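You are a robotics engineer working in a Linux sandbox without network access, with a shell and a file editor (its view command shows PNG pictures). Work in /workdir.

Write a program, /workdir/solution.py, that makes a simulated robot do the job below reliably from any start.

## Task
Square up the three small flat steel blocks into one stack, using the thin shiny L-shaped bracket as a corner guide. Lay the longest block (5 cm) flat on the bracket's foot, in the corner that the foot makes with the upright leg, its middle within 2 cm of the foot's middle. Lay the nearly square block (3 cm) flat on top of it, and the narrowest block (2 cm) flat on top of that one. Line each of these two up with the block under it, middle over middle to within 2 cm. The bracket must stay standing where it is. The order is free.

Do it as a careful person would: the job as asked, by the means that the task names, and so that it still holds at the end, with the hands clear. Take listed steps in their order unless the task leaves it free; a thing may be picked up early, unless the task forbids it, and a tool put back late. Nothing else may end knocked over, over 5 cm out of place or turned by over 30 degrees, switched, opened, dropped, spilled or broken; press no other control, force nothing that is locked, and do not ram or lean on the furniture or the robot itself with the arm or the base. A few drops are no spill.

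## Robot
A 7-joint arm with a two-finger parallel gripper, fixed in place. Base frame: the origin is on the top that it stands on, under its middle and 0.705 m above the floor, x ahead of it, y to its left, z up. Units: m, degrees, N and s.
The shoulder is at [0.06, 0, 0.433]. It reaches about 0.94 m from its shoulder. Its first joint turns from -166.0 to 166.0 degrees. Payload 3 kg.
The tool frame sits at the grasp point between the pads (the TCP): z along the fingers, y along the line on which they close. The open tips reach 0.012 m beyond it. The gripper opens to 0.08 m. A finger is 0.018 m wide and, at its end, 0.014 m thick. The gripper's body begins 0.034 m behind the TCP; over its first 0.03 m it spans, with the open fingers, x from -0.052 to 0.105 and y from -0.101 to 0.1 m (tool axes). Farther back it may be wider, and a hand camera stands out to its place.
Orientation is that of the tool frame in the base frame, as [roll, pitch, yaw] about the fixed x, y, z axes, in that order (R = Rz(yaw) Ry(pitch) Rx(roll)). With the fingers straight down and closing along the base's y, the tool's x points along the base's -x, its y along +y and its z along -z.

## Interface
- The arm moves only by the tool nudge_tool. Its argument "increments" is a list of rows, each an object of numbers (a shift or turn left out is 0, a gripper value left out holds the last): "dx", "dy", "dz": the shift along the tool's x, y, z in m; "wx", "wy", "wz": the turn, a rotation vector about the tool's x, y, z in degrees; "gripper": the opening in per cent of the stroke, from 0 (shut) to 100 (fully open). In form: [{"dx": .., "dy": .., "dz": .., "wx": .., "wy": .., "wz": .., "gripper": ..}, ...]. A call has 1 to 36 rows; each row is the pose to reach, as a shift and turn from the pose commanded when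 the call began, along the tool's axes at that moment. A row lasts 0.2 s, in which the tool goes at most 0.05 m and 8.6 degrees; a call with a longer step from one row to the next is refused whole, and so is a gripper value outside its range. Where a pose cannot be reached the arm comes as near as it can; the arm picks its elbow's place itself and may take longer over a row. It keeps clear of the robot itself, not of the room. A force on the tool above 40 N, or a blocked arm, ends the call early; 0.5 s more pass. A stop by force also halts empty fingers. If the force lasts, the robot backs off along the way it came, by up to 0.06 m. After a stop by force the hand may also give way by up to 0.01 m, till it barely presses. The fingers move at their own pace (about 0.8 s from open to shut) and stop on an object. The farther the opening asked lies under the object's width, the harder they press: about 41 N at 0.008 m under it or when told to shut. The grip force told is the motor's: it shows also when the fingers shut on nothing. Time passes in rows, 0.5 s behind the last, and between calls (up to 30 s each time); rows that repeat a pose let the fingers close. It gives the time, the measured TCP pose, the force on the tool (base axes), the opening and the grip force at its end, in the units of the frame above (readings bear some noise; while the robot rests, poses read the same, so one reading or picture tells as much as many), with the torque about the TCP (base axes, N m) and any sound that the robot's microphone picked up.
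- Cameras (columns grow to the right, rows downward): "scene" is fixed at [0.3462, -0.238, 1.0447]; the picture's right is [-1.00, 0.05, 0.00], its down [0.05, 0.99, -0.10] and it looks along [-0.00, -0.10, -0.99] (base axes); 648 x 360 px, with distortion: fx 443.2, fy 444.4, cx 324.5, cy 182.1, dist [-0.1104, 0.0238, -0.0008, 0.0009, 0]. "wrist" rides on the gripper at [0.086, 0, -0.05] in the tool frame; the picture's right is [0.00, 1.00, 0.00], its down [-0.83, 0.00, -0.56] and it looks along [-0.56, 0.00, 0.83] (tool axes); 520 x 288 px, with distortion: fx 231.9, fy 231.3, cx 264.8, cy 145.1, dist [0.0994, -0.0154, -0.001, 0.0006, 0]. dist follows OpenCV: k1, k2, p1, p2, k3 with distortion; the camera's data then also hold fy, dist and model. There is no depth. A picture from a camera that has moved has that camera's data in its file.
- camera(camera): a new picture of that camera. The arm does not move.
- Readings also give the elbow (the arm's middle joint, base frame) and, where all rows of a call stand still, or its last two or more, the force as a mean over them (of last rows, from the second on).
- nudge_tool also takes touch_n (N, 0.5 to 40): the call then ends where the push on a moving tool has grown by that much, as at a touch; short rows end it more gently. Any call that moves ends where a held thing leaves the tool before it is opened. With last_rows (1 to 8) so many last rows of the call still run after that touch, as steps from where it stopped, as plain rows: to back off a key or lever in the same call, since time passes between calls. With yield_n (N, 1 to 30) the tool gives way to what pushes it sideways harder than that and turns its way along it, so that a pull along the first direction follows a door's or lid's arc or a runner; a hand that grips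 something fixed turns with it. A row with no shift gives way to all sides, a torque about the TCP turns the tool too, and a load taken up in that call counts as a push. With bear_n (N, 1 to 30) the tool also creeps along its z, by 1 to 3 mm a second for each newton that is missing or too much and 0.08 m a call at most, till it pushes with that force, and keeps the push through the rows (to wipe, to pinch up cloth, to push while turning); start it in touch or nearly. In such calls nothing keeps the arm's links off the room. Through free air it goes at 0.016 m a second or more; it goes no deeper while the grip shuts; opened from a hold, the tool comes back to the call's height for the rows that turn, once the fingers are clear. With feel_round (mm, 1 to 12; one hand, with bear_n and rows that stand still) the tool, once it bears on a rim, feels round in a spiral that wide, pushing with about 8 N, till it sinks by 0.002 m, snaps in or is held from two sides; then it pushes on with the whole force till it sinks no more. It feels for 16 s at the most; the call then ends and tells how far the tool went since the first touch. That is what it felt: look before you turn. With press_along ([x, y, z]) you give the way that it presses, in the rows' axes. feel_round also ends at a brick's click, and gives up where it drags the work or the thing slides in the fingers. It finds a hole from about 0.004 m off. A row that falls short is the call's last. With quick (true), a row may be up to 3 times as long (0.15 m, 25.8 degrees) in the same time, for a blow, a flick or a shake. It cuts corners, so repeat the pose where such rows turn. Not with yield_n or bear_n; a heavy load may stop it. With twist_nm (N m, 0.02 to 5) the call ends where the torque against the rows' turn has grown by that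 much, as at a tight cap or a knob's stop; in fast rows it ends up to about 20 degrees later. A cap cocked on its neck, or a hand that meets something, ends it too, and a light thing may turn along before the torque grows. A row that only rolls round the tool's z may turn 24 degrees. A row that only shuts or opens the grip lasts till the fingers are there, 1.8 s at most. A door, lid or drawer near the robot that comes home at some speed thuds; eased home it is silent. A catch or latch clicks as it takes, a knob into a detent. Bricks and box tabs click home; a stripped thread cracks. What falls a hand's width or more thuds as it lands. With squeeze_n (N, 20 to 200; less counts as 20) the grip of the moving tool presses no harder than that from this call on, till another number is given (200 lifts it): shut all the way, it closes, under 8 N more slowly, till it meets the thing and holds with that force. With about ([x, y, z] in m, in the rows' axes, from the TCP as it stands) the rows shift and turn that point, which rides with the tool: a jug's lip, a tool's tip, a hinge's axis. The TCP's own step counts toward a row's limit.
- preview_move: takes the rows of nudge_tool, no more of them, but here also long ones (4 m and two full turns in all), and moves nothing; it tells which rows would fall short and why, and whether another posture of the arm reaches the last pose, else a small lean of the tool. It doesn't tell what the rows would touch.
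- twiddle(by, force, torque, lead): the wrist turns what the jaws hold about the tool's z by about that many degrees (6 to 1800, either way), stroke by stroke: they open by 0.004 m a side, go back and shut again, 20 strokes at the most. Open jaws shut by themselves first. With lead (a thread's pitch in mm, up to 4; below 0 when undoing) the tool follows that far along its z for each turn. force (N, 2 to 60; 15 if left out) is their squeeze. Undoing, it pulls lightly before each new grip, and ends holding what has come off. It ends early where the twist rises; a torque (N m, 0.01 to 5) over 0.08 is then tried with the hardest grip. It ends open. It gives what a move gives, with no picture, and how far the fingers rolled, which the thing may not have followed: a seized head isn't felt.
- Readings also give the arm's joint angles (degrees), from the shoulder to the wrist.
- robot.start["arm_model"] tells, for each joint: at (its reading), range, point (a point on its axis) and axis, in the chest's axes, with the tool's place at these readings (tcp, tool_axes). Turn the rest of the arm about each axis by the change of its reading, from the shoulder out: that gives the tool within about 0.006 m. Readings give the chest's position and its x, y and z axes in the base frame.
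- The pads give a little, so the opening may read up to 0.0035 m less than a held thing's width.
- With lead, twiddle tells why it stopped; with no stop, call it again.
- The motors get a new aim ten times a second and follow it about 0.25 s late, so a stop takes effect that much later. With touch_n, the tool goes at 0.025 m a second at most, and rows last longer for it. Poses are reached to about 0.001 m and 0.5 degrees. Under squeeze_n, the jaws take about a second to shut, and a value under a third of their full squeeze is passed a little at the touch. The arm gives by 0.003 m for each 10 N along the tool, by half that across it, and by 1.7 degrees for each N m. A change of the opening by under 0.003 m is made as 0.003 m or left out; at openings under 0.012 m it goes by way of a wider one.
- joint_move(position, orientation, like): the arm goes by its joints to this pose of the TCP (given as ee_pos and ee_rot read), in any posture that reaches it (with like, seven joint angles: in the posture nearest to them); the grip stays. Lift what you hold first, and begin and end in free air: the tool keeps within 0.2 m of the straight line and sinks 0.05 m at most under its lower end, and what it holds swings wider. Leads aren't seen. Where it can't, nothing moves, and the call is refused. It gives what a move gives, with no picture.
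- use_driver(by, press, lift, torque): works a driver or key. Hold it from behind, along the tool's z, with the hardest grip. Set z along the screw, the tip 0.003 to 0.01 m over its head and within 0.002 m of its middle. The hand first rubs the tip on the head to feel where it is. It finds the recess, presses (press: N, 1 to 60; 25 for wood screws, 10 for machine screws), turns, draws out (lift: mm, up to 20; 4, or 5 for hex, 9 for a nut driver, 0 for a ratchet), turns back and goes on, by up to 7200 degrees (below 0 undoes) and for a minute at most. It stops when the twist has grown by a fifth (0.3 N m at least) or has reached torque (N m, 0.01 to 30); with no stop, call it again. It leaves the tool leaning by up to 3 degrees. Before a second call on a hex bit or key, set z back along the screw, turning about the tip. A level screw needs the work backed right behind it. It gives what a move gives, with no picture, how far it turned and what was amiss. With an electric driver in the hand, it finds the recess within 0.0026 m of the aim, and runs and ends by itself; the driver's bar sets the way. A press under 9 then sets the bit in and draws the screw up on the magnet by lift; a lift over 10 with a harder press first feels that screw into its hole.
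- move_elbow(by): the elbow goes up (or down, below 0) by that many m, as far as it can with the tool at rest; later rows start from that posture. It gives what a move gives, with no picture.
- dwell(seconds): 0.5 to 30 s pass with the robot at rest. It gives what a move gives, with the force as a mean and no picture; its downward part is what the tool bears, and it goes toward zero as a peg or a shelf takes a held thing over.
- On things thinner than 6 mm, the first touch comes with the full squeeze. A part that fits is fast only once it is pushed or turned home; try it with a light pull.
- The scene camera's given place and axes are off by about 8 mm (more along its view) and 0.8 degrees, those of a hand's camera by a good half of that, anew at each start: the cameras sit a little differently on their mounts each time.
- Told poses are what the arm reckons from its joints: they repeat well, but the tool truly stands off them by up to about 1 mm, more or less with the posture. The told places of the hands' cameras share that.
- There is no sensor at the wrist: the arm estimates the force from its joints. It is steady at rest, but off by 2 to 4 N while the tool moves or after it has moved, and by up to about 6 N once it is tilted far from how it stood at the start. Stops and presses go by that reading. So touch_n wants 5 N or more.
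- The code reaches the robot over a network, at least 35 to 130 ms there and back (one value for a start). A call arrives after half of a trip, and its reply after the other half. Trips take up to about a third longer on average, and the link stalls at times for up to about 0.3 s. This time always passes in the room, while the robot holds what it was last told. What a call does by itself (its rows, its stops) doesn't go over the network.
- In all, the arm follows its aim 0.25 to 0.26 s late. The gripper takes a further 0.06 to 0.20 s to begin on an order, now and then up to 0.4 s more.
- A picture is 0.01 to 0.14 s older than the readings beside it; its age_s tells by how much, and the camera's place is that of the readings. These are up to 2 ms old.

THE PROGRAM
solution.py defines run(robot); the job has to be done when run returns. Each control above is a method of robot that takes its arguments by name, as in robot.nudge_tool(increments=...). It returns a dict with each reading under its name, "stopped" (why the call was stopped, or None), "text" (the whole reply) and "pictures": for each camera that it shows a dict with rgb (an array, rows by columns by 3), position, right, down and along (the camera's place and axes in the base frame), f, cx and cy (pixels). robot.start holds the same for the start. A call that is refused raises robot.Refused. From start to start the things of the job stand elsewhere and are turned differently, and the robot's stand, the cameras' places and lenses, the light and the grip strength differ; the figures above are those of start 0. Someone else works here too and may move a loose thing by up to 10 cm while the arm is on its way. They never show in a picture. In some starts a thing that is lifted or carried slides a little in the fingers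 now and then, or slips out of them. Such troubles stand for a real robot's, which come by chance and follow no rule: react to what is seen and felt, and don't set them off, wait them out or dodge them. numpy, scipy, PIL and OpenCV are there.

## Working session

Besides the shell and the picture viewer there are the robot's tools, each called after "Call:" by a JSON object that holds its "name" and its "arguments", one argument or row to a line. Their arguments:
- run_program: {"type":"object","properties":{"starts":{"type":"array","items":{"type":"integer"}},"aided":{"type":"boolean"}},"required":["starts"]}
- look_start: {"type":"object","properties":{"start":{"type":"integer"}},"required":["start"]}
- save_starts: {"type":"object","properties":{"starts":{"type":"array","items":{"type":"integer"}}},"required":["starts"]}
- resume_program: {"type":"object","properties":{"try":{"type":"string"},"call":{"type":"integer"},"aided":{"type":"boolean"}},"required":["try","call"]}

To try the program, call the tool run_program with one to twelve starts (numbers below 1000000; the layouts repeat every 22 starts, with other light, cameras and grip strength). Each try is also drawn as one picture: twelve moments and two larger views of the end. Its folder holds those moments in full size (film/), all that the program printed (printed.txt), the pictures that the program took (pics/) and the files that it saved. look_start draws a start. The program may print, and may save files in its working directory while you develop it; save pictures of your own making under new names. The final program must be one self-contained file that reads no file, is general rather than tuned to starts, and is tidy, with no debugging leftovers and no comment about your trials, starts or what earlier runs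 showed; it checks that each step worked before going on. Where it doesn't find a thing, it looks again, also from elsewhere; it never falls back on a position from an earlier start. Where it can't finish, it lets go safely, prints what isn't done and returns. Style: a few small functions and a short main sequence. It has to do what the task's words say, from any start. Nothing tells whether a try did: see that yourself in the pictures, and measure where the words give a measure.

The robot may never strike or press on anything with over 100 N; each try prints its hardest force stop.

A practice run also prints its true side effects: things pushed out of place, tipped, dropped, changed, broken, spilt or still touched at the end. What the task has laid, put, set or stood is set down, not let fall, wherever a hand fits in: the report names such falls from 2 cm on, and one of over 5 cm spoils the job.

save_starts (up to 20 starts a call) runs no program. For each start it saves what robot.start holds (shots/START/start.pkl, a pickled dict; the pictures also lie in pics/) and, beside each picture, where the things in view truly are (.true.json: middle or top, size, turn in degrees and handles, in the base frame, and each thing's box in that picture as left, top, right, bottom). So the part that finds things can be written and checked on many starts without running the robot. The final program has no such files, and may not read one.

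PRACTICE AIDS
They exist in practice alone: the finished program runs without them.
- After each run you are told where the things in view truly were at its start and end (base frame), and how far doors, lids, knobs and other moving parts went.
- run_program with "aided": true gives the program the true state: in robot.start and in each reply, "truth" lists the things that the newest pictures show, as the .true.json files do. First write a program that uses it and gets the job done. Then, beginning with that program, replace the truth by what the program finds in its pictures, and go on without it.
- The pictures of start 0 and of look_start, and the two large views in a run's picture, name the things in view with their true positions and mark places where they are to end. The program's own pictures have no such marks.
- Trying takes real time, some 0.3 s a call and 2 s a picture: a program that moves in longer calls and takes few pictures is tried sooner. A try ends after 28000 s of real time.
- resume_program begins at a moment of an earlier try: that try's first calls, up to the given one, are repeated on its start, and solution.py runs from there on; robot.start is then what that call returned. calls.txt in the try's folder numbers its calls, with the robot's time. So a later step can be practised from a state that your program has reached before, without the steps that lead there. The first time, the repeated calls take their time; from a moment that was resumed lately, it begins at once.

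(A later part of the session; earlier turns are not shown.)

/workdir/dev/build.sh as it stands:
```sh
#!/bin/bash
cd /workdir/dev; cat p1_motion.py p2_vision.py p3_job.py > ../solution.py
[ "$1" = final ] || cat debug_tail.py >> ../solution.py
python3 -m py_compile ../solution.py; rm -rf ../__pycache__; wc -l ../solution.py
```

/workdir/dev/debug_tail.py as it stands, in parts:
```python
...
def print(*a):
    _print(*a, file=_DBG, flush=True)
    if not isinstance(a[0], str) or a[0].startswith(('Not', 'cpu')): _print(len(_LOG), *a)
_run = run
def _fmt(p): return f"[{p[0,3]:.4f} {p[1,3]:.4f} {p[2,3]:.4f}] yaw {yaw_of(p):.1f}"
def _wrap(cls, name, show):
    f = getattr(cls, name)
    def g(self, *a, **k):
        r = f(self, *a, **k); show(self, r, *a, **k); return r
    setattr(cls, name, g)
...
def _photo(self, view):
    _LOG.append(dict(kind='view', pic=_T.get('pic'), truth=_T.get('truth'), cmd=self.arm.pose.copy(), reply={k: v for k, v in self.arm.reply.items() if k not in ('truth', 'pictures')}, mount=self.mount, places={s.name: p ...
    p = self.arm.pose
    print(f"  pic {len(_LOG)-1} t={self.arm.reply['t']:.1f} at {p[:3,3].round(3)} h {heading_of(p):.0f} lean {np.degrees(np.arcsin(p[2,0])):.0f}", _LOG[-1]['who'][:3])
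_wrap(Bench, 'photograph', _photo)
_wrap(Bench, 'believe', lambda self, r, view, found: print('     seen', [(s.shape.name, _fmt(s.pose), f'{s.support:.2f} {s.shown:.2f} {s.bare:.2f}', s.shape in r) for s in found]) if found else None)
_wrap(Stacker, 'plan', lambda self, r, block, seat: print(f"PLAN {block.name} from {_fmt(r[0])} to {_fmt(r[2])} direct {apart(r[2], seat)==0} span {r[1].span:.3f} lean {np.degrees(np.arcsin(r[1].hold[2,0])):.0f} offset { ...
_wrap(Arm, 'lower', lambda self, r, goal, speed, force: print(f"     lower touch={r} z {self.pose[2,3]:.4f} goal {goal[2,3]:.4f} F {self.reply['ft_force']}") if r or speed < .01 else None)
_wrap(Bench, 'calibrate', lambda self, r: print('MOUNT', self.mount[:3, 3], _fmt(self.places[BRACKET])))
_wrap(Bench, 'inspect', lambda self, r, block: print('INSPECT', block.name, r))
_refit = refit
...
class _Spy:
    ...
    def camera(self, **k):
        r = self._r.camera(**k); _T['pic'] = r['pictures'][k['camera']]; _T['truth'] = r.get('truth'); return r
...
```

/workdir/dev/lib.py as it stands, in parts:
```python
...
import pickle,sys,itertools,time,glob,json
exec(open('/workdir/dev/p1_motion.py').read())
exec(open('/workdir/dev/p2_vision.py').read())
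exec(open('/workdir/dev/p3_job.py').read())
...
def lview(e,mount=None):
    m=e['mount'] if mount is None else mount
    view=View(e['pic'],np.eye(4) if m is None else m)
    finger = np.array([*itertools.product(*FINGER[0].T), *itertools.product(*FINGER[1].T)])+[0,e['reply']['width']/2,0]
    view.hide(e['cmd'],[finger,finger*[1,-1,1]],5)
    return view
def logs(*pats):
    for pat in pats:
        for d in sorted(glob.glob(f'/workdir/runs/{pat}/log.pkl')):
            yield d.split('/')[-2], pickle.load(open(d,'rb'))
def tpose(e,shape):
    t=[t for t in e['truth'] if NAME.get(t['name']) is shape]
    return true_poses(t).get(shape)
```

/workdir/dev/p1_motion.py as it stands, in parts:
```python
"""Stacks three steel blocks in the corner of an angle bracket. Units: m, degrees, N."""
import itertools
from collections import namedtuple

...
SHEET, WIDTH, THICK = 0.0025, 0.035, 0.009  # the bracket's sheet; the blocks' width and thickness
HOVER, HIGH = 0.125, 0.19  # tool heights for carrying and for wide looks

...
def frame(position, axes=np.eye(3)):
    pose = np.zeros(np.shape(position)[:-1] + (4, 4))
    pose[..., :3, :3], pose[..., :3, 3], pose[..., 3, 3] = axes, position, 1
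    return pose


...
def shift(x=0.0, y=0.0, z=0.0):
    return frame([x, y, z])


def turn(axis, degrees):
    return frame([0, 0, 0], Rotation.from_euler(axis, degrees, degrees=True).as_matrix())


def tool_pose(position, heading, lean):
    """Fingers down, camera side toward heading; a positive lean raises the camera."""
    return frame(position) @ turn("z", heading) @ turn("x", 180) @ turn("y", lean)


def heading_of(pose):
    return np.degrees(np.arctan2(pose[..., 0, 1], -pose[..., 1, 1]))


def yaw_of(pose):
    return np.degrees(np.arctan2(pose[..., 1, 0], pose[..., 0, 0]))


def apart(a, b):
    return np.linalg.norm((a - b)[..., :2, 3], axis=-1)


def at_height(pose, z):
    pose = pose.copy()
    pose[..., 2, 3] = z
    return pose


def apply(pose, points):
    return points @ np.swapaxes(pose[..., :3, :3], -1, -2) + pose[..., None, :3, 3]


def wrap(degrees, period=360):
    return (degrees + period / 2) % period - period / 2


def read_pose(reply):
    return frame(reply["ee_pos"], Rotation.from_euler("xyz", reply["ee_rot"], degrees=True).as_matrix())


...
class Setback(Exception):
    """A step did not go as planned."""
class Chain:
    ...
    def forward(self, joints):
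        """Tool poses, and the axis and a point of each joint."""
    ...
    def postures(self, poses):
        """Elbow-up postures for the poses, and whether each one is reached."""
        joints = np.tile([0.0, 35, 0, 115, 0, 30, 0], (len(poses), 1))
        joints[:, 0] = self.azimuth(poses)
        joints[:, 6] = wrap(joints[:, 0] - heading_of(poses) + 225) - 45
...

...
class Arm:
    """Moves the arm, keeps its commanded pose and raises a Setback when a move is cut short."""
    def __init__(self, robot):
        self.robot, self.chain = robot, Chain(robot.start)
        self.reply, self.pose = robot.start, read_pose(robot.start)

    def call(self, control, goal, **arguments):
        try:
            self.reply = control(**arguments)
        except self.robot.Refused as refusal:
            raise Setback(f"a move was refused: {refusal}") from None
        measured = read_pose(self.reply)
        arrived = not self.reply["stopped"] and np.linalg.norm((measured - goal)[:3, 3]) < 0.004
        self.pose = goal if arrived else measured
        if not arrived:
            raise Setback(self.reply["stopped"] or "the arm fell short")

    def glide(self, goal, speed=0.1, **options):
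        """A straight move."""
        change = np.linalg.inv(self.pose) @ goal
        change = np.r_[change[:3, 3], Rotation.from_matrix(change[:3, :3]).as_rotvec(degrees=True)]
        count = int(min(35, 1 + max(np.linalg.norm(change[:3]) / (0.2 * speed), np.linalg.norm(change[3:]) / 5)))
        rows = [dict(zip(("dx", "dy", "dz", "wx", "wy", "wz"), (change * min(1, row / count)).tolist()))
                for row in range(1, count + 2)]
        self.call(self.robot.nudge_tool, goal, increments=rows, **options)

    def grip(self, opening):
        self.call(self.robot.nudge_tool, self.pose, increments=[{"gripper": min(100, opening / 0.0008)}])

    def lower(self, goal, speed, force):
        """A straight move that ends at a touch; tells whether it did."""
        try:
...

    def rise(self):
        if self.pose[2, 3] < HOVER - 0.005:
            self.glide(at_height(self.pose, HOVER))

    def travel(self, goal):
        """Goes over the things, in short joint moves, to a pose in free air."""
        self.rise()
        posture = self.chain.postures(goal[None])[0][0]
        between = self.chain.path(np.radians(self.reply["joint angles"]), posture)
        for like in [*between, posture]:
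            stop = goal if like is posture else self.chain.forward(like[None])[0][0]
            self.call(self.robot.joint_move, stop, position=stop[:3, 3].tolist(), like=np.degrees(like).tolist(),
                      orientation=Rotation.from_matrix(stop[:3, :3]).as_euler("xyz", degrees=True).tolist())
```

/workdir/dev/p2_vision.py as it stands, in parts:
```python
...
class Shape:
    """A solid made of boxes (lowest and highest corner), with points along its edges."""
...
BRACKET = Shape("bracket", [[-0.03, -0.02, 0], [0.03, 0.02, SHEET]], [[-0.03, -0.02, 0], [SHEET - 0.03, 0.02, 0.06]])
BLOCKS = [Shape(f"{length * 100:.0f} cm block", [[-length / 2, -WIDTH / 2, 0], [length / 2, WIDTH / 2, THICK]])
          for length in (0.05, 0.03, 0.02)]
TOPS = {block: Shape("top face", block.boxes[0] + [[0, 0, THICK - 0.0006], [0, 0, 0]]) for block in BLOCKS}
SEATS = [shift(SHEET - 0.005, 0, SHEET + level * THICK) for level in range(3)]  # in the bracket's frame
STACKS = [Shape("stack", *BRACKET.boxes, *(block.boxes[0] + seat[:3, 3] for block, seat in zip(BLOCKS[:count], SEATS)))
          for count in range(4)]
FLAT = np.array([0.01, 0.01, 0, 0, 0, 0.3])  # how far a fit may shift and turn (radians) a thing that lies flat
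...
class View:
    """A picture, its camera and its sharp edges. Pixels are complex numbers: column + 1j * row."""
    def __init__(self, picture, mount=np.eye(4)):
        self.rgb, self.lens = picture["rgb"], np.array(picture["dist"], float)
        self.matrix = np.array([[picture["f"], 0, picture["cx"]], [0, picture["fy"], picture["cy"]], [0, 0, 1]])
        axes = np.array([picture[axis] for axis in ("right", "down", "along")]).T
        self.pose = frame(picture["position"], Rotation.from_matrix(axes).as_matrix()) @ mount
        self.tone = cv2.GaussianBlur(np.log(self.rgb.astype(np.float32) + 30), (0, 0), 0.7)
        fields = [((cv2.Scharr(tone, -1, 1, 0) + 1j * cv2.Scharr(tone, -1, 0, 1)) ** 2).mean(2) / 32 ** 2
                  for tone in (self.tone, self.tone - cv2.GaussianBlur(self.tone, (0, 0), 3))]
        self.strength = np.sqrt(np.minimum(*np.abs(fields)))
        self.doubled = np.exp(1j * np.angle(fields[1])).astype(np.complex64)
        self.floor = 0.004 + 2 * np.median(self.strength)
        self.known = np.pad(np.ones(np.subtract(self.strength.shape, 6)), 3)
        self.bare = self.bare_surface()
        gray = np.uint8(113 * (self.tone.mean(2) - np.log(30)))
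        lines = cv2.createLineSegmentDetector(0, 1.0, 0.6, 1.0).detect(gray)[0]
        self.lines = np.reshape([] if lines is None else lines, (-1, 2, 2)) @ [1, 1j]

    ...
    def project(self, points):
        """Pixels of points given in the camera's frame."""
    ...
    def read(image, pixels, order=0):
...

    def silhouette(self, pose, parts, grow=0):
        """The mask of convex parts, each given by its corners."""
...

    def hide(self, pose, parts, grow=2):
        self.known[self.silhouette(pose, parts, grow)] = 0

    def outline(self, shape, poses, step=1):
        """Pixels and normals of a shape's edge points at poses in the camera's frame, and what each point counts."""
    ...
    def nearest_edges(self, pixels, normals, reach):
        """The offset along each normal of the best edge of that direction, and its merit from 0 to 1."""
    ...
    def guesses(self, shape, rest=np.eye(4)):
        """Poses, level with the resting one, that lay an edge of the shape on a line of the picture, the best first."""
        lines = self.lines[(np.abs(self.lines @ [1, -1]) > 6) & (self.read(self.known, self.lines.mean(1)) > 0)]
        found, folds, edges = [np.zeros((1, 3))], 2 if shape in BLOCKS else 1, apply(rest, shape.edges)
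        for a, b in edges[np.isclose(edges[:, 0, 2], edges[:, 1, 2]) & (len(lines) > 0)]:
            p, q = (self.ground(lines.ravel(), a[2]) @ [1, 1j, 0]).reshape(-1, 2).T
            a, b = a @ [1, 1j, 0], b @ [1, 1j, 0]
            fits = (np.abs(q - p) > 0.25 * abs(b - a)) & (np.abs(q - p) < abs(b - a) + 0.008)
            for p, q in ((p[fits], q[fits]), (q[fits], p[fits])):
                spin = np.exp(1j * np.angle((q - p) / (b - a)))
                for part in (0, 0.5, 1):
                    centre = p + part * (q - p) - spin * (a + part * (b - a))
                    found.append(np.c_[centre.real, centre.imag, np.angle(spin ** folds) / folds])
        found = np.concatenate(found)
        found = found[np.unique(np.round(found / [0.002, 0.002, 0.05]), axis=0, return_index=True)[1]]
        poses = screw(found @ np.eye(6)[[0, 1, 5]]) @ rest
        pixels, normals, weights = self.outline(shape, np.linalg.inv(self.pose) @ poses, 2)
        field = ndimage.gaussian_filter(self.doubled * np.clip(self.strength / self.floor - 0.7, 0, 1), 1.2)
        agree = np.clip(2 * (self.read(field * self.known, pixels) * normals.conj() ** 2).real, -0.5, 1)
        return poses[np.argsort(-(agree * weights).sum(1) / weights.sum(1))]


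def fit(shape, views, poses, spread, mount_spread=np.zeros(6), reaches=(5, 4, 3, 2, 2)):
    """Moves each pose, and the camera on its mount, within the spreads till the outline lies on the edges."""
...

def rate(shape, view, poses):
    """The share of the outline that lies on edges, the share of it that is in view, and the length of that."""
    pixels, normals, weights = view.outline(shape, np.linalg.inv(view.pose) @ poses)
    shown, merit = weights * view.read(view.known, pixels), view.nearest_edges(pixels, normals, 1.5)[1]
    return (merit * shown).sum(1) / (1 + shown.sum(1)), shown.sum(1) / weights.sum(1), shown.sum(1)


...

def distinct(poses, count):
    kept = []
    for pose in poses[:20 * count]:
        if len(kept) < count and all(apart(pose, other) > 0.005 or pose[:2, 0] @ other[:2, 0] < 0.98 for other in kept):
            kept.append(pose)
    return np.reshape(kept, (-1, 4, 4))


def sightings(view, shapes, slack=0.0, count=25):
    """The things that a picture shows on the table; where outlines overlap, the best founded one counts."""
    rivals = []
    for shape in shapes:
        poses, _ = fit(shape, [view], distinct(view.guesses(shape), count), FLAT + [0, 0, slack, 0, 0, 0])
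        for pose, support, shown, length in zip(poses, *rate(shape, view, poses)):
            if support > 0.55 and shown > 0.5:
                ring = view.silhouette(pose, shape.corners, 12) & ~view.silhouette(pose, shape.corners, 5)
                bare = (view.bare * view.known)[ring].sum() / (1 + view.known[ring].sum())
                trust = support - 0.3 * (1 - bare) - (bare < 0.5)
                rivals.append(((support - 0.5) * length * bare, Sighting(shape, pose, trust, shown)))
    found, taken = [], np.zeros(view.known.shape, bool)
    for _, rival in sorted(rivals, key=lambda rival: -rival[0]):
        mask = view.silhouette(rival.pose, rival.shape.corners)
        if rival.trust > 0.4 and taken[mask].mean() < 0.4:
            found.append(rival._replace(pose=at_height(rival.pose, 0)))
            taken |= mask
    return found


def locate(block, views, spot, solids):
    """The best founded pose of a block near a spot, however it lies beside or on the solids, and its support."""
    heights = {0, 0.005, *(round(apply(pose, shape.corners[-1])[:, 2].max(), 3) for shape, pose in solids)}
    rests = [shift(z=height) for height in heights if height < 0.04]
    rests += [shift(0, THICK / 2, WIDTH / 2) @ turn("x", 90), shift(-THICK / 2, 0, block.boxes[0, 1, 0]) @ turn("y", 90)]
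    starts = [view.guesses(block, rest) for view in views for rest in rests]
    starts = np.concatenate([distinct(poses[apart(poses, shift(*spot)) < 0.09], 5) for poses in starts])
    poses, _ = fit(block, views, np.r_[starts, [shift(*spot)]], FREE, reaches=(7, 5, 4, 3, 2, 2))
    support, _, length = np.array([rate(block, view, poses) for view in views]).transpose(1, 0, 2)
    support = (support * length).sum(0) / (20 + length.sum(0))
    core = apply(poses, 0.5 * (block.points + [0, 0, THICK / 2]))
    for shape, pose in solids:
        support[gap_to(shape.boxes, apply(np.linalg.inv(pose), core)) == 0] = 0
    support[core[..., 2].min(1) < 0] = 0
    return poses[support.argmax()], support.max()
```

```bash
cd /workdir/dev; python3 - <<'E'
s=open('p1_motion.py').read()
s=s.replace("import itertools\n","import contextlib\nimport copy\nimport itertools\n")
s=s.replace("HOVER, HIGH = 0.125, 0.19  # tool heights for carrying and for wide looks","HOVER, HIGH, CLEAR = 0.125, 0.19, 0.25  # tool heights: for carrying, for wide looks, above all that stands about")
a=s.index("        self.reply, self.pose = robot.start"); b=s.index("    def glide")
s=s[:a]+'''        self.reply, self.pose = robot.start, read_pose(robot.start)
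        self.aim, self.failed = self.pose, []

    def fail(self, reason):
        """A Setback that also counts against the pose last aimed at."""
        self.failed.append(self.aim)
        return Setback(reason)

    def reluctance(self, poses):
        """A cost for poses that are like those which did not work out."""
        return sum((apart(poses, pose) < 0.03) * (2 * (poses[:, :3, 0] @ pose[:3, 0] > 0.97)
                                                  + (np.abs(poses[:, :3, 1] @ pose[:3, 1]) > 0.99))
                   for pose in self.failed)

    def call(self, control, goal, **arguments):
        try:
            self.reply = control(**arguments)
        except self.robot.Refused as refusal:
            raise self.fail(f"a move was refused: {refusal}") from None
        self.pose = read_pose(self.reply)
        if self.reply["stopped"]:
            raise Setback(self.reply["stopped"])
        if np.linalg.norm((self.pose - goal)[:3, 3]) > 0.004:
            raise self.fail("the arm fell short")
        self.pose = goal

'''+s[b:]
s=s.replace('''        change = np.linalg.inv(self.pose) @ goal
''','''        self.aim, change = goal, np.linalg.inv(self.pose) @ goal
''')
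s=s.replace('''    def rise(self):
        if self.pose[2, 3] < HOVER - 0.005:
            self.glide(at_height(self.pose, HOVER))
''','''    def rise(self, height=HOVER):
        if self.pose[2, 3] < height - 0.005:
            self.glide(at_height(self.pose, height))
''')
s=s.replace('''        posture = self.chain.postures(goal[None])[0][0]
''','''        self.aim, posture = goal, self.chain.postures(goal[None])[0][0]
''')
open('p1_motion.py','w').write(s)

s=open('p2_vision.py').read()
s=s.replace('''    def hide(self, pose, parts, grow=2):
        self.known[self.silhouette(pose, parts, grow)] = 0
''','''    def without(self, pose, parts, grow=2):
        """The view with what the parts cover left out."""
        view = copy.copy(self)
        view.known = self.known & ~self.silhouette(pose, parts, grow)
        return view
''')
s=s.replace("np.ones(np.subtract(self.strength.shape, 6)), 3)","np.ones(np.subtract(self.strength.shape, 6), bool), 3)")
s=s.replace("& (self.read(self.known, self.lines.mean(1)) > 0)]","& self.read(self.known, self.lines.mean(1))]")
a=s.index("def rate("); b=s.index("def distinct")
s=s[:a]+'''def rate(shape, views, poses, mounts=np.eye(4)):
    """The share of the outline that lies on edges, the share of it that is in view, and the length of that."""
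    found = shown = whole = 0
    for view in views:
        pixels, normals, weights = view.outline(shape, np.linalg.inv(view.pose @ mounts) @ poses)
        visible, merit = weights * view.read(view.known, pixels), view.nearest_edges(pixels, normals, 1.5)[1]
        found, shown, whole = found + (merit * visible).sum(1), shown + visible.sum(1), whole + weights.sum(1)
    return found / (len(views) + shown), shown / whole, shown


def refit(shape, views, pose, reach, spread=FLAT, mount_spread=np.zeros(6), **options):
    """The best founded pose within reach of the given one, its support, and the camera's shift on its mount."""
    steps = [np.arange(-far, far + 1e-6, 0.004) for far in reach]
    starts = pose @ np.array([shift(x, y) for x, y in itertools.product(*steps)])
    poses, mounts = fit(shape, views, starts, spread, mount_spread, **options)
    support = rate(shape, views, poses, mounts)[0]
    best = np.argmax(support - 10 * apart(poses, pose))
    return poses[best], support[best], mounts[best]


'''+s[b:]
s=s.replace("*rate(shape, view, poses)):","*rate(shape, [view], poses)):")
s=s.replace('''    support, _, length = np.array([rate(block, view, poses) for view in views]).transpose(1, 0, 2)
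    support = (support * length).sum(0) / (20 + length.sum(0))
''','''    support, shown, _ = rate(block, views, poses)
''')
s=s.replace("support[core[..., 2].min(1) < 0] = 0","support[(core[..., 2].min(1) < 0) | (shown < 0.4)] = 0")
open('p2_vision.py','w').write(s)
E
cat > p3_job.py <<'E'


# ---------------------------------------------------------------- the hand

Grasp = namedtuple("Grasp", "hold entry span cost")
FINGER = Shape("finger", [[-0.009, 0, -0.012], [0.009, 0.014, 0.012]], [[-0.011, 0.004, -0.034], [0.011, 0.027, -0.012]])
PALM = Shape("palm", [[-0.022, -0.101, -0.07], [0.022, 0.101, -0.034]], [[-0.032, -0.101, -0.15], [0.032, 0.101, -0.07]],
             [[-0.052, -0.017, -0.08], [-0.022, 0.017, -0.042]], [[0.022, -0.015, -0.095], [0.106, 0.015, -0.05]])
UNDERSIDE = np.array([(x, y, -0.032) for x in (-0.025, 0.025) for y in np.linspace(-0.11, 0.11, 9)]
                     + [(x, y, -0.042) for x in (-0.06, 0.11) for y in (-0.02, 0.02)]
                     + [(0, y, 0.008) for y in (-0.05, -0.03, 0.03, 0.05)])
PLINTH = np.array([[[-0.2, -0.16, 0], [0.143, 0.216, 0.1]]])  # the arm keeps its hand out of this box about its foot
FLIPS = np.array([np.eye(4), turn("z", 180)])


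def grasps(block):
    """Ways to grasp a block: the tool in its frame once shut and before, the width held, and how odd the way is."""
    rows = []
    for across, lean, offset, skew in itertools.product((0, 1), range(-30, 51, 10), (-1, 0, 1), (0, -15, 15)):
        length, span = 2 * block.boxes[0, 1, [across, 1 - across]]
        tips = 0.012 * np.cos(np.radians(lean)) + 0.009 * abs(np.sin(np.radians(lean)))
        hold = turn("z", 90 * across) @ tool_pose([0.2 * offset * length, 0, tips + 0.001], 0, lean)
        cost = (abs(lean) - 20) ** 2 / 400 + 0.7 * (lean < 0) + 0.3 * abs(offset) + 0.1 * abs(skew) + across
        rows.append((hold, turn("z", skew) @ hold, span, cost))
    return Grasp(*map(np.array, zip(*rows)))


def clutter(views, points):
    """From 0 to 1: how steadily the pictures show something other than a bare surface at the points."""
    shown = covered = np.zeros(points.shape[:-1])
    for view in views:
        pixels = view.project(apply(np.linalg.inv(view.pose), points))
        known = view.read(view.known, pixels)
        shown, covered = shown + known, covered + known * (1 - view.read(view.bare, pixels))
    return ((covered + 0.2) / (shown + 0.5)) ** 4


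# ---------------------------------------------------------------- looking

class Bench:
    """Finds the things with the cameras and keeps track of where they are."""

    def __init__(self, arm):
        self.arm, self.views, self.mount = arm, [], None
        self.places, self.traces, self.table = {}, {}, [np.zeros(2)]
        self.limits, self.disturbed = dict.fromkeys(BLOCKS, 0.002), False
        self.eye = np.linalg.inv(arm.pose) @ View(arm.robot.start["pictures"]["wrist"]).pose

    def seat(self, block):
        return self.places[BRACKET] @ SEATS[BLOCKS.index(block)]

    def lies_well(self, block):
        if block not in self.places or BRACKET not in self.places:
            return False
        offsets = apply(self.places[block] @ FLIPS - self.seat(block), block.corners[0])
        return np.linalg.norm(offsets, axis=2).max(1).min() < self.limits[block]

    def stacked(self):
        return list(itertools.takewhile(self.lies_well, BLOCKS))

    def height(self, shape):
        """How far the middle of a block is above that of one which lies flat on the table."""
        return (self.places[shape] @ shift(z=THICK / 2))[2, 3] - THICK / 2

    def lose(self, shape):
        self.traces[shape] = self.places.pop(shape)[:2, 3]

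    def photograph(self):
        picture = self.arm.robot.camera(camera="wrist")["pictures"]["wrist"]
        view = View(picture, np.eye(4) if self.mount is None else self.mount)
        finger = np.concatenate(FINGER.corners) + [0, self.arm.reply["width"] / 2, 0]
        return view.without(self.arm.pose, [finger, finger * [1, -1, 1]], 5)

    def look_at(self, spot, height, heading):
        """A picture of a spot on the table, with the hand as near to the heading as the arm allows."""
        turns, leans = np.array(list(itertools.product(range(-180, 180, 20), (0, 20, 35, -15)))).T
        poses = np.array([tool_pose([0, 0, height], heading + extra, lean) for extra, lean in zip(turns, leans)])
        eyes = poses @ self.eye
        poses[:, :2, 3] = spot - eyes[:, :2, 3] + eyes[:, :2, 2] * (eyes[:, 2, 3] / eyes[:, 2, 2])[:, None]
        reached = self.arm.chain.postures(poses)[1]
        if not reached.any():
            raise Setback("a spot is out of the camera's reach")
        cost = np.abs(turns) + 1.5 * np.abs(leans - 5) + 30 * self.arm.reluctance(poses)
        self.arm.travel(poses[reached][cost[reached].argmin()])
        return self.photograph()

    def circle(self, sides):
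        """Pictures of the bracket from several sides, each aimed at a spot in its frame."""
        bracket = self.places[BRACKET]
        return [self.look_at((bracket @ shift(*aim))[:2, 3], HOVER, yaw_of(bracket) + side) for side, aim in sides]

    def past_leg(self, view):
        return view.without(self.places[BRACKET], BRACKET.corners[1:])

    def note(self, view):
        """Takes in the things that a picture shows on the table."""
        slack, loose = 0.004 * (self.mount is None), BLOCKS[len(self.stacked()):]
        if BRACKET not in self.places:
            self.believe(view, [seen for seen in sightings(view, [BRACKET, *loose], slack) if seen.shape is BRACKET])
        for shape, pose in self.places.items():
            if shape is BRACKET or self.height(shape) > 0:
                view = view.without(pose, shape.corners)
        self.believe(view, sightings(view, loose, slack))
        self.keep(view)

    def believe(self, view, found):
        """Clear sightings become places, doubtful ones traces to follow up."""
        for seen in sorted(found, key=lambda seen: seen.trust):
            x, y, depth = (np.linalg.inv(view.pose) @ seen.pose)[:3, 3]
            rivals = [shape for shape, pose in self.places.items()
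                      if shape is not seen.shape and apart(pose, seen.pose) < 0.02]
            if seen.trust > 0.66 and seen.shown > 0.9 and np.hypot(x, y) < 0.75 * depth < 0.3 and BRACKET not in rivals:
                for shape in rivals:
                    self.lose(shape)
                self.places[seen.shape] = seen.pose
                self.traces.pop(seen.shape, None)
            elif seen.trust > 0.6 and not rivals and seen.shape not in self.places and depth < 0.5:
                self.traces.setdefault(seen.shape, seen.pose[:2, 3])

    def keep(self, view):
        """Keeps a picture as evidence of what else stands on the table."""
        for shape, pose in self.places.items():
            view = view.without(pose, shape.corners, 8)
        self.views.append(view)

    def follow(self, shape):
        """Looks at a thing's trace, from one side after another, until it is found."""
        spot, heading, views = self.traces.pop(shape), heading_of(self.arm.pose), []
        for side in (0,) if self.mount is None else (0, 90, 180, 270):
            views.append(self.look_at(spot, HOVER if side else HIGH, heading + side))
            self.note(views[-1])
            if shape in self.places:
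                return
        if len(views) > 1 and BRACKET in self.places:
            pose, support = locate(shape, [self.past_leg(view) for view in views], spot, self.places)
            if support > 0.6:
                self.places[shape] = pose

    def likely_spots(self):
        """Spots and heights to look from: what the scene camera suggests, then ever wider around the known things."""
        scene = View(self.arm.robot.camera(camera="scene")["pictures"]["scene"])
        hints = sorted(sightings(scene, [BRACKET, *BLOCKS], count=100), key=lambda seen: -seen.trust)
        for rank, seen in enumerate(hints):
            if seen.trust > 0.55 and all(apart(seen.pose, pose) > 0.03 for pose in self.places.values()):
                yield seen.pose[:2, 3], HIGH if rank < 2 else CLEAR
        anchors = self.table[1:] + [pose[:2, 3] for pose in self.places.values() or [seen.pose for seen in hints[:3]]]
        grid = np.mgrid[-0.9:0.9:0.13, -0.9:0.9:0.13].reshape(2, -1).T
        distance = np.linalg.norm(grid[:, None] - np.reshape(anchors, (-1, 2)), axis=2).min(1, initial=1)
        for spot in grid[np.argsort(distance)[:(distance < 0.2).sum()]]:
            yield spot, HIGH

    def find(self, shapes):
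        """Follows the traces and looks at one likely spot after another; tells whether the things were found."""
        spots, followed, heading = self.likely_spots(), [], heading_of(self.arm.pose)
        while missing := [shape for shape in shapes if shape not in self.places]:
            shape = next((shape for shape in missing if shape in self.traces), None)
            with contextlib.suppress(Setback):
                if shape and sum(np.linalg.norm(spot - self.traces[shape]) < 0.03 for spot in followed) > 1:
                    del self.traces[shape]
                elif shape:
                    followed.append(self.traces[shape])
                    self.follow(shape)
                elif look := next(spots, None):
                    self.note(self.look_at(*look, heading))
                    heading += 110 * all(shape not in self.places for shape in missing)
                else:
                    return False
        return True

    def place_bracket(self, pose, support):
        if support < 0.55:
            for shape in [BRACKET, *self.stacked()]:
                self.lose(shape)
            raise Setback("the bracket is not where it was")
        self.places[BRACKET] = pose

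    def calibrate(self):
        """Finds how the wrist camera sits on its mount, and the bracket's exact place, from all four sides."""
        views = self.circle([(0, (0, 0.05)), (90, (0.05, 0)), (180, (0, 0.05)), (270, (0.05, 0))])
        pose, support, mount = refit(BRACKET, views, self.places[BRACKET], (0.008, 0.008), FLAT,
                                     [0.004] * 3 + [0.008] * 3, reaches=(16, 13, 10, 8, 6, 4, 3, 2, 2))
        self.place_bracket(pose, support)
        self.mount = mount
        for view in self.views + views:
            view.pose = view.pose @ mount
        for view in views:
            self.note(view)
        self.table += [pose[:2, 3] for pose in self.places.values()]

    def review(self):
        """Looks from all sides whether the bracket and the blocks on it are where they are thought to be."""
        stacked, covered = self.stacked(), False
        views = self.circle([(180, (0.03, 0)), (90, (0.02, 0)), (0, (0, 0)), (270, (0.02, 0))])
        self.place_bracket(*refit(STACKS[len(stacked)], views, self.places[BRACKET], (0.008, 0.008))[:2])
        views = [self.past_leg(view) for view in views]
        for block in reversed(stacked):
            pose, support, _ = refit(TOPS[block], views, self.places[block], (0.012, 0.008))
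            if support > 0.62:
                self.places[block], covered = pose, True
                views = [view.without(pose, block.corners) for view in views]
            elif not covered:
                self.lose(block)
        self.limits.update(dict.fromkeys(self.stacked(), 0.015))
        self.disturbed = False

    def survey(self):
        """Brings the places up to date; tells whether a block is due and at hand."""
        self.find([BRACKET, *BLOCKS] if self.mount is None else [BRACKET])
        if BRACKET not in self.places:
            return False
        if self.mount is None:
            self.calibrate()
        if self.disturbed:
            self.review()
        while loose := BLOCKS[len(self.stacked()):]:
            if loose[0] in self.places and self.height(loose[0]) == 0:
                self.lose(loose[0])
            if not self.find([block for block in loose if block is loose[0] or block in self.traces]):
                return loose[0] in self.places
            if not self.lies_well(loose[0]):
                return True
        return False

    def confirm(self, block):
        """Makes sure that a block is still where it was, and places it more exactly."""
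        view = self.photograph()
        pose, support, _ = refit(block, [self.past_leg(view)], self.places[block], (0.004, 0.004))
        if support < 0.5:
            self.lose(block)
            raise self.arm.fail(f"the {block.name} is not where it was")
        if self.height(block) == 0:
            self.places[block] = pose
        self.keep(view)


# ---------------------------------------------------------------- handling

class Stacker:
    """Picks the blocks up and lays them down."""

    def __init__(self, arm, bench):
        self.arm, self.bench, self.block, self.grasp = arm, bench, None, None

    def hazard(self, poses, opening, block):
        """How risky tool poses are; infinite where the arm cannot take them or would meet a known thing."""
        chain, shape = self.arm.chain, poses.shape[:-2]
        poses, opening = poses.reshape(-1, 4, 4), np.broadcast_to(opening, shape).reshape(-1, 1)
        (low, reached), (high, above) = chain.postures(poses), chain.postures(at_height(poses, HOVER))
        _, axes, joints = chain.forward(low)
        forearm = np.stack([joints[:, 5] + along * (joints[:, 3] - joints[:, 5]) + aside * axes[:, 5]
                            for along in (0, 0.2) for aside in (-0.07, 0, 0.07)], 1)
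        things = np.concatenate([[[0, 0, 1]]] + [apply(pose, other.points) for other, pose in self.bench.places.items()
                                                 if other is not block])
        things = things[things[:, 2] > poses[:, 2, 3].min() - 0.0125]
        local, palm = apply(np.linalg.inv(poses), things), apply(poses, np.concatenate(PALM.corners))
        folded = np.dstack([local[..., 0], np.abs(local[..., 1]) - opening / 2, local[..., 2]])
        gap = np.min([gap_to(PALM.boxes, local), gap_to(FINGER.boxes, folded), forearm[..., 2].min(1) - 0.06,
                      np.linalg.norm(forearm[:, :, None] - things, axis=3).min((1, 2)) - 0.065], 0)
        under = np.concatenate([apply(poses, UNDERSIDE), forearm - [0, 0, 0.06]], 1)
        risk = (clutter(self.bench.views, under) * np.interp(under[..., 2], [0.02, 0.06, 0.13], [6, 2, 0])).sum(1)
        risk += 10 * np.clip(1 - gap / 0.018, 0, 1) ** 2 + 20 * np.abs(poses[:, 2, 1]) + self.arm.reluctance(poses)
        risk += np.clip(1 - np.minimum(low - chain.low, chain.high - low).min(1) / 0.1, 0, 1)
        fine = reached & above & (np.abs(low - high).max(1) < 1) & (gap > 0.003)
        fine &= (gap_to(PLINTH, palm) > 0) & (palm[..., 2].min(1) > 0.003)
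        return np.where(fine, risk, np.inf).reshape(shape)

    def free_spots(self, block):
        """Poses on bare table, between the places where things have lain."""
        table = np.array(self.bench.table)
        spots = [0.8 * (a + part * (b - a)) + 0.2 * table.mean(0)
                 for a, b in itertools.combinations(table, 2) for part in (0.25, 0.5, 0.75, 1)]
        spots = [shift(*spot) for spot in np.unique(np.round(np.divide(spots, 0.04)), axis=0) * 0.04]
        return np.array([spot @ turn("z", yaw) for spot in spots for yaw in range(0, 360, 30)
                         if all(apart(spot, pose) > 0.075 for other, pose in self.bench.places.items()
                                if other is not block)])

    def plan(self, block, aside):
        """The grasp and the pose to lay a block down in: its seat, or a spot from where it can be grasped anew."""
        ways, starts, ends = grasps(block), self.bench.places[block] @ FLIPS, self.bench.seat(block) @ FLIPS
        take = ways.cost + self.hazard(starts[:, None] @ ways.entry, ways.span + 0.024, block)
        put = self.hazard(ends[:, None] @ ways.hold, ways.span + 0.012, block)
        direct, last = take.min(0) + put.min(0), ways.cost + put.min(0)
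        way, cost = direct.argmin(), np.inf if aside else direct.min()
        end, least = ends[put[:, way].argmin()], take.min() + (0 if aside else last.min() + 2)
        if cost > least:
            spots, first = self.free_spots(block), take.min(0).argmin()
            stop = self.hazard(spots @ ways.hold[first], ways.span[first] + 0.012, block)
            again = self.hazard(spots @ FLIPS[:, None] @ ways.hold[last.argmin()], WIDTH + 0.024, block).min(0)
            detour = least + stop + again + apart(spots, starts[0])
            if detour.min() < cost:
                way, cost, end = first, detour.min(), spots[detour.argmin()]
        if np.isinf(cost):
            self.bench.lose(block)
            raise Setback(f"there is no way to move the {block.name}")
        self.bench.places[block] = starts[take[:, way].argmin()]
        return Grasp(*(values[way] for values in ways)), end

    def pick(self, block, grasp):
        arm, bench = self.arm, self.bench
        arm.grip(grasp.span + 0.024)
        arm.travel(at_height(bench.places[block] @ grasp.entry, HOVER))
        for clearance in (0.03, 0.005):
            bench.confirm(block)
            tool = bench.places[block] @ grasp.entry
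            arm.glide(at_height(tool, arm.pose[2, 3]))
            if arm.lower(shift(z=clearance) @ tool, 0.025, 8):
                bench.disturbed = True
                raise arm.fail(f"the hand met something on its way to the {block.name}")
        arm.lower(tool, 0.005, 6)
        bench.lose(block)
        bench.disturbed = True
        arm.grip(0)
        if abs(arm.reply["width"] - grasp.span) > 0.004:
            raise arm.fail(f"the fingers missed the {block.name}")
        self.block, self.grasp = block, grasp
        arm.rise()

    def back(self, pose, distance):
        """The pose moved away from the bracket's leg."""
        return frame(distance * self.bench.places[BRACKET][:3, 0]) @ pose

    def check_load(self, end):
        """From just short of the bracket: sees how the block sits in the fingers and that the bracket is there."""
        arm, bench = self.arm, self.bench
        arm.travel(at_height(self.back(end, 0.03) @ self.grasp.hold, HOVER))
        view = bench.photograph()
        pose, support, _ = refit(TOPS[self.block], [view], arm.pose @ np.linalg.inv(self.grasp.hold), (0.016, 0),
                                 [0.004, 0, 0.001, 0, 0, 0])
        if support < 0.55:
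            raise arm.fail(f"the {self.block.name} does not sit well in the fingers")
        self.grasp = self.grasp._replace(hold=np.linalg.inv(pose) @ arm.pose)
        views, stack = [view.without(pose, self.block.corners, 4)], STACKS[len(bench.stacked())]
        if rate(stack, views, bench.places[BRACKET][None])[1][0] > 0.3:
            bench.place_bracket(bench.places[BRACKET], refit(stack, views, bench.places[BRACKET], (0, 0))[1] + 0.1)

    def set_down(self, end, run_in=0.0):
        """Lowers the held block short of its pose, eases it there, and lets go once it is felt to rest."""
        arm, tool = self.arm, end @ self.grasp.hold
        short = self.back(tool, run_in) if run_in else tool
        (arm.glide if run_in else arm.travel)(at_height(short, HOVER))
        touched = arm.lower(shift(z=0.005) @ short, 0.025, 8)
        if arm.pose[2, 3] > tool[2, 3] + 0.01:
            raise arm.fail(f"the {self.block.name} met something on its way down")
        arm.glide(at_height(tool, arm.pose[2, 3] + 0.002 * touched), 0.015)
        if not arm.lower(shift(z=-0.005) @ tool, 0.005, 6):
            raise arm.fail(f"nothing bears the {self.block.name}")
        self.bench.places[self.block], self.block = end, None
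        arm.grip(self.grasp.span + 0.012)
        arm.rise()

    def move_next(self):
        """Moves the block that is due toward its seat, or clears away what lies in its way."""
        bench = self.bench
        due, *later = BLOCKS[len(bench.stacked()):]
        in_way = [block for block in later if block in bench.places
                  and (bench.height(block) > 0.002 or apart(bench.places[block], bench.seat(due)) < 0.055)]
        block = max([*in_way, due], key=bench.height)
        grasp, end = self.plan(block, bool(in_way))
        self.pick(block, grasp)
        if end[2, 3] == 0:
            return self.set_down(end)
        self.check_load(end)
        self.set_down(self.back(end, 0.0005), 0.008)
        bench.limits[block] = min(0.015, bench.limits[block] + 0.004)

    def free_hand(self):
        """Puts down what the hand still holds, and leaves it open above the things."""
        arm, bench = self.arm, self.bench
        if self.block and arm.reply["width"] < 0.01:
            bench.traces[self.block], self.block = arm.pose[:2, 3], None
        if self.block:
            spots = self.free_spots(self.block)
            cost = self.hazard(spots @ self.grasp.hold, self.grasp.span + 0.012, self.block)
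            self.set_down(spots[np.argmin(cost + 5 * apart(spots, shift(*bench.traces[self.block])))])
        if arm.pose[2, 3] < 0.07:
            arm.grip(max(arm.reply["width"] + 0.012, WIDTH + 0.024))
        arm.rise()
        arm.grip(0.08)

    def withdraw(self):
        """Lets go safely, whatever has happened, and lifts the hand clear."""
        for _ in range(3):
            with contextlib.suppress(Setback):
                self.free_hand()
                return self.arm.rise(HIGH)
        with contextlib.suppress(Setback):
            if self.block:
                self.arm.lower(at_height(self.arm.pose, 0), 0.02, 6)
            self.arm.grip(0.08)
            self.arm.rise(HIGH)


def run(robot):
    arm = Arm(robot)
    bench = Bench(arm)
    stacker = Stacker(arm, bench)
    for _ in range(24):
        try:
            stacker.free_hand()
            if not bench.survey():
                break
            stacker.move_next()
        except Setback as setback:
            print(f"Trying again: {setback}")
    stacker.withdraw()
    for block in BLOCKS[len(bench.stacked()):]:
        print(f"Not done: the {block.name} is not on the stack.")
E
python3 - <<'E'
s=open('p2_vision.py').read()
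s=s.replace("for shape, pose in solids)}","for shape, pose in solids.items())}").replace("for shape, pose in solids:","for shape, pose in solids.items():")
s=s.replace("    return poses[support.argmax()], support.max()\n","""    pose = poses[support.argmax()]
    return pose if pose[2, 2] > 0 else pose @ shift(z=THICK) @ turn("x", 180), support.max()
""")
open('p2_vision.py','w').write(s)
s=open('p1_motion.py').read()
s=s.replace('''def wrap(''','''def gap_to(boxes, points):
    """For each set of points, the least distance to the boxes."""
    return np.min([np.linalg.norm(points - np.clip(points, *box), axis=-1).min(-1) for box in boxes], 0)


def wrap(''')
open('p1_motion.py','w').write(s)
s=open('debug_tail.py').read()
s=s.replace("stacked=len(self.stacked)","stacked=len(self.stacked())")
s=s.replace("f'{s.support:.2f} {s.shown:.2f} {s.bare:.2f}', s.shape in r)","f'{s.trust:.2f} {s.shown:.2f}', self.places.get(s.shape) is s.pose)")
a=s.index("_wrap(Stacker, 'plan'"); b=s.index("_wrap(Arm, 'lower'")
s=s[:a]+'''_wrap(Stacker, 'plan', lambda self, r, block, aside: print(f"PLAN {block.name} from {_fmt(self.bench.places[block])} to {_fmt(r[1])} aside {aside} span {r[0].span:.3f} lean {np.degrees(np.arcsin(r[0].hold[2,0])):.0f} offset {r[0].hold[:2,3]} cost {r[0].cost:.2f}"))
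'''+s[b:]
s=s.replace("_wrap(Bench, 'inspect', lambda self, r, block: print('INSPECT', block.name, r))","""_wrap(Bench, 'review', lambda self, r: print('REVIEW', len(self.stacked()), [((np.linalg.inv(self.seat(b)) @ self.places[b])[:3, 3] * 1e3).round(1) for b in BLOCKS if b in self.places and self.height(b) > 0]))
_locate = locate
def locate(block, *a):
    r = _locate(block, *a); print(f"LOCATE {block.name} {_fmt(r[0])} tilt {np.degrees(np.arccos(min(1, r[0][2,2]))):.0f} support {r[1]:.2f}"); return r""")
s=s.replace("if not isinstance(a[0], str) or a[0].startswith(('Not', 'cpu')): _print(len(_LOG), *a)","if a[0].startswith(('Not', 'cpu', 'Try', 'LOC')): _print(len(_LOG), *(str(x).replace('Trying again: ', '')[:75] for x in a))")
open('debug_tail.py','w').write(s)
s=open('lib.py').read()
s=s.replace("""    finger = np.array([*itertools.product(*FINGER[0].T), *itertools.product(*FINGER[1].T)])+[0,e['reply']['width']/2,0]
    view.hide(e['cmd'],[finger,finger*[1,-1,1]],5)
    return view""","""    finger = np.concatenate(FINGER.corners)+[0,e['reply']['width']/2,0]
    return view.without(e['cmd'],[finger,finger*[1,-1,1]],5)""")
open('lib.py','w').write(s)
E
cat > t19.py <<'E'
from lib import *
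for d,L in logs('009_*','010_*'):
    idx=[i for i,e in enumerate(L) if 'inspect' in e['who']]
    cal=[e for e in L if 'calibrate' in e['who']]; m=L[-1]['mount']; br=L[idx[0]]['places']['bracket']
    views=[lview(e,m).without(br,BRACKET.corners[1:]) for e in cal]
    print(d,'ghost on foot %.2f'%refit(TOPS[BLOCKS[0]],views,br@SEATS[0],(0.012,0.008))[1])
    for j in range(0,len(idx),4):
        es=[L[i] for i in idx[j:j+4]]; k=es[0]['stacked']
        views=[lview(e) for e in es]
        br,s,_=refit(STACKS[k+1],views,es[0]['places']['bracket'],(0.008,0.008))
        views=[v.without(br,BRACKET.corners[1:]) for v in views]
        row=[s]
        if k<2: row+=[refit(TOPS[BLOCKS[k+1]],views,br@SEATS[k+1],(0.012,0.008))[1]]
        row=[np.array(row)]
        for n in range(k,-1,-1):
            p,s,_=refit(TOPS[BLOCKS[n]],views,br@SEATS[n],(0.012,0.008)); tp=tpose(es[0],BLOCKS[n])
            row+=['%.2f %.1f %.1f'%(s,apart(p,tp)*1e3 if tp is not None else -1,yaw_of(np.linalg.inv(br)@p))]
            views=[v.without(p,BLOCKS[n].corners) for v in views]
        print('   ',k,*row,sep=' | ')
E
python3 t19.py; ./build.sh
```

```text
009_start0 ghost on foot 0.38
    | 0 | [0.84 0.36] | 0.85 0.5 -0.3
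    | 1 | [0.77 0.43] | 0.76 1.5 1.0 | 0.77 0.7 -1.1
    | 2 | [0.76] | 0.71 1.7 2.1 | 0.60 2.3 -1.7 | 0.74 0.5 0.0
009_start9 ghost on foot 0.49
    | 0 | [0.88 0.33] | 0.86 0.3 -0.6
    | 1 | [0.85 0.41] | 0.86 0.9 1.1 | 0.88 0.9 1.5
    | 2 | [0.85] | 0.86 0.4 -0.9 | 0.86 0.2 0.7 | 0.85 0.9 -0.6
010_start23 ghost on foot 0.47
    | 0 | [0.83 0.43] | 0.91 0.5 -1.1
    | 1 | [0.83 0.36] | 0.90 1.5 1.1 | 0.86 0.8 0.7
    | 2 | [0.81] | 0.81 0.7 1.0 | 0.72 1.3 0.8 | 0.84 0.4 0.7
010_start24 ghost on foot 0.48
    | 0 | [0.83 0.39] | 0.87 0.1 -1.1
    | 1 | [0.82 0.38] | 0.86 0.4 0.4 | 0.77 1.1 0.2
    | 2 | [0.78] | 0.82 0.2 0.9 | 0.76 1.6 -0.5 | 0.78 1.0 0.5
010_start25 ghost on foot 0.58
    | 0 | [0.87 0.39] | 0.88 0.4 0.8
    | 1 | [0.81 0.44] | 0.83 0.4 1.2 | 0.80 0.7 1.7
    | 2 | [0.79] | 0.82 0.5 -0.1 | 0.71 0.7 0.8 | 0.83 0.8 2.4
010_start26 ghost on foot 0.52
    | 0 | [0.84 0.39] | 0.90 1.3 0.6
    | 1 | [0.81 0.39] | 0.85 0.6 0.4 | 0.86 1.1 0.5
    | 2 | [0.72] | 0.89 0.2 -0.3 | 0.85 0.8 -0.8 | 0.84 0.5 2.4
    | 2 | [0.76] | 0.82 0.2 -1.4 | 0.74 1.3 -0.2 | 0.83 0.6 1.8
010_start27 ghost on foot 0.52
    | 0 | [0.81 0.44] | 0.87 0.4 0.9
    | 1 | [0.81 0.35] | 0.91 0.7 0.1 | 0.79 0.4 2.0
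    | 2 | [0.78] | 0.80 1.2 0.0 | 0.76 0.8 1.6 | 0.78 0.4 1.7
010_start28 ghost on foot 0.54
    | 0 | [0.87 0.4 ] | 0.90 1.0 2.1
    | 1 | [0.87 0.49] | 0.83 0.4 0.3 | 0.82 0.2 2.3
    | 2 | [0.84] | 0.79 0.4 -0.7 | 0.71 0.8 -0.8 | 0.80 0.3 1.0
010_start29 ghost on foot 0.52
    | 0 | [0.87 0.31] | 0.87 1.4 1.0
    | 1 | [0.84 0.4 ] | 0.85 1.3 -0.7 | 0.76 1.3 -0.4
    | 2 | [0.83] | 0.76 1.1 -0.2 | 0.67 -1.0 0.0 | 0.77 1.3 -0.5
010_start30 ghost on foot 0.48
    | 0 | [0.9  0.41] | 0.87 0.8 -1.0
904 ../solution.py
```

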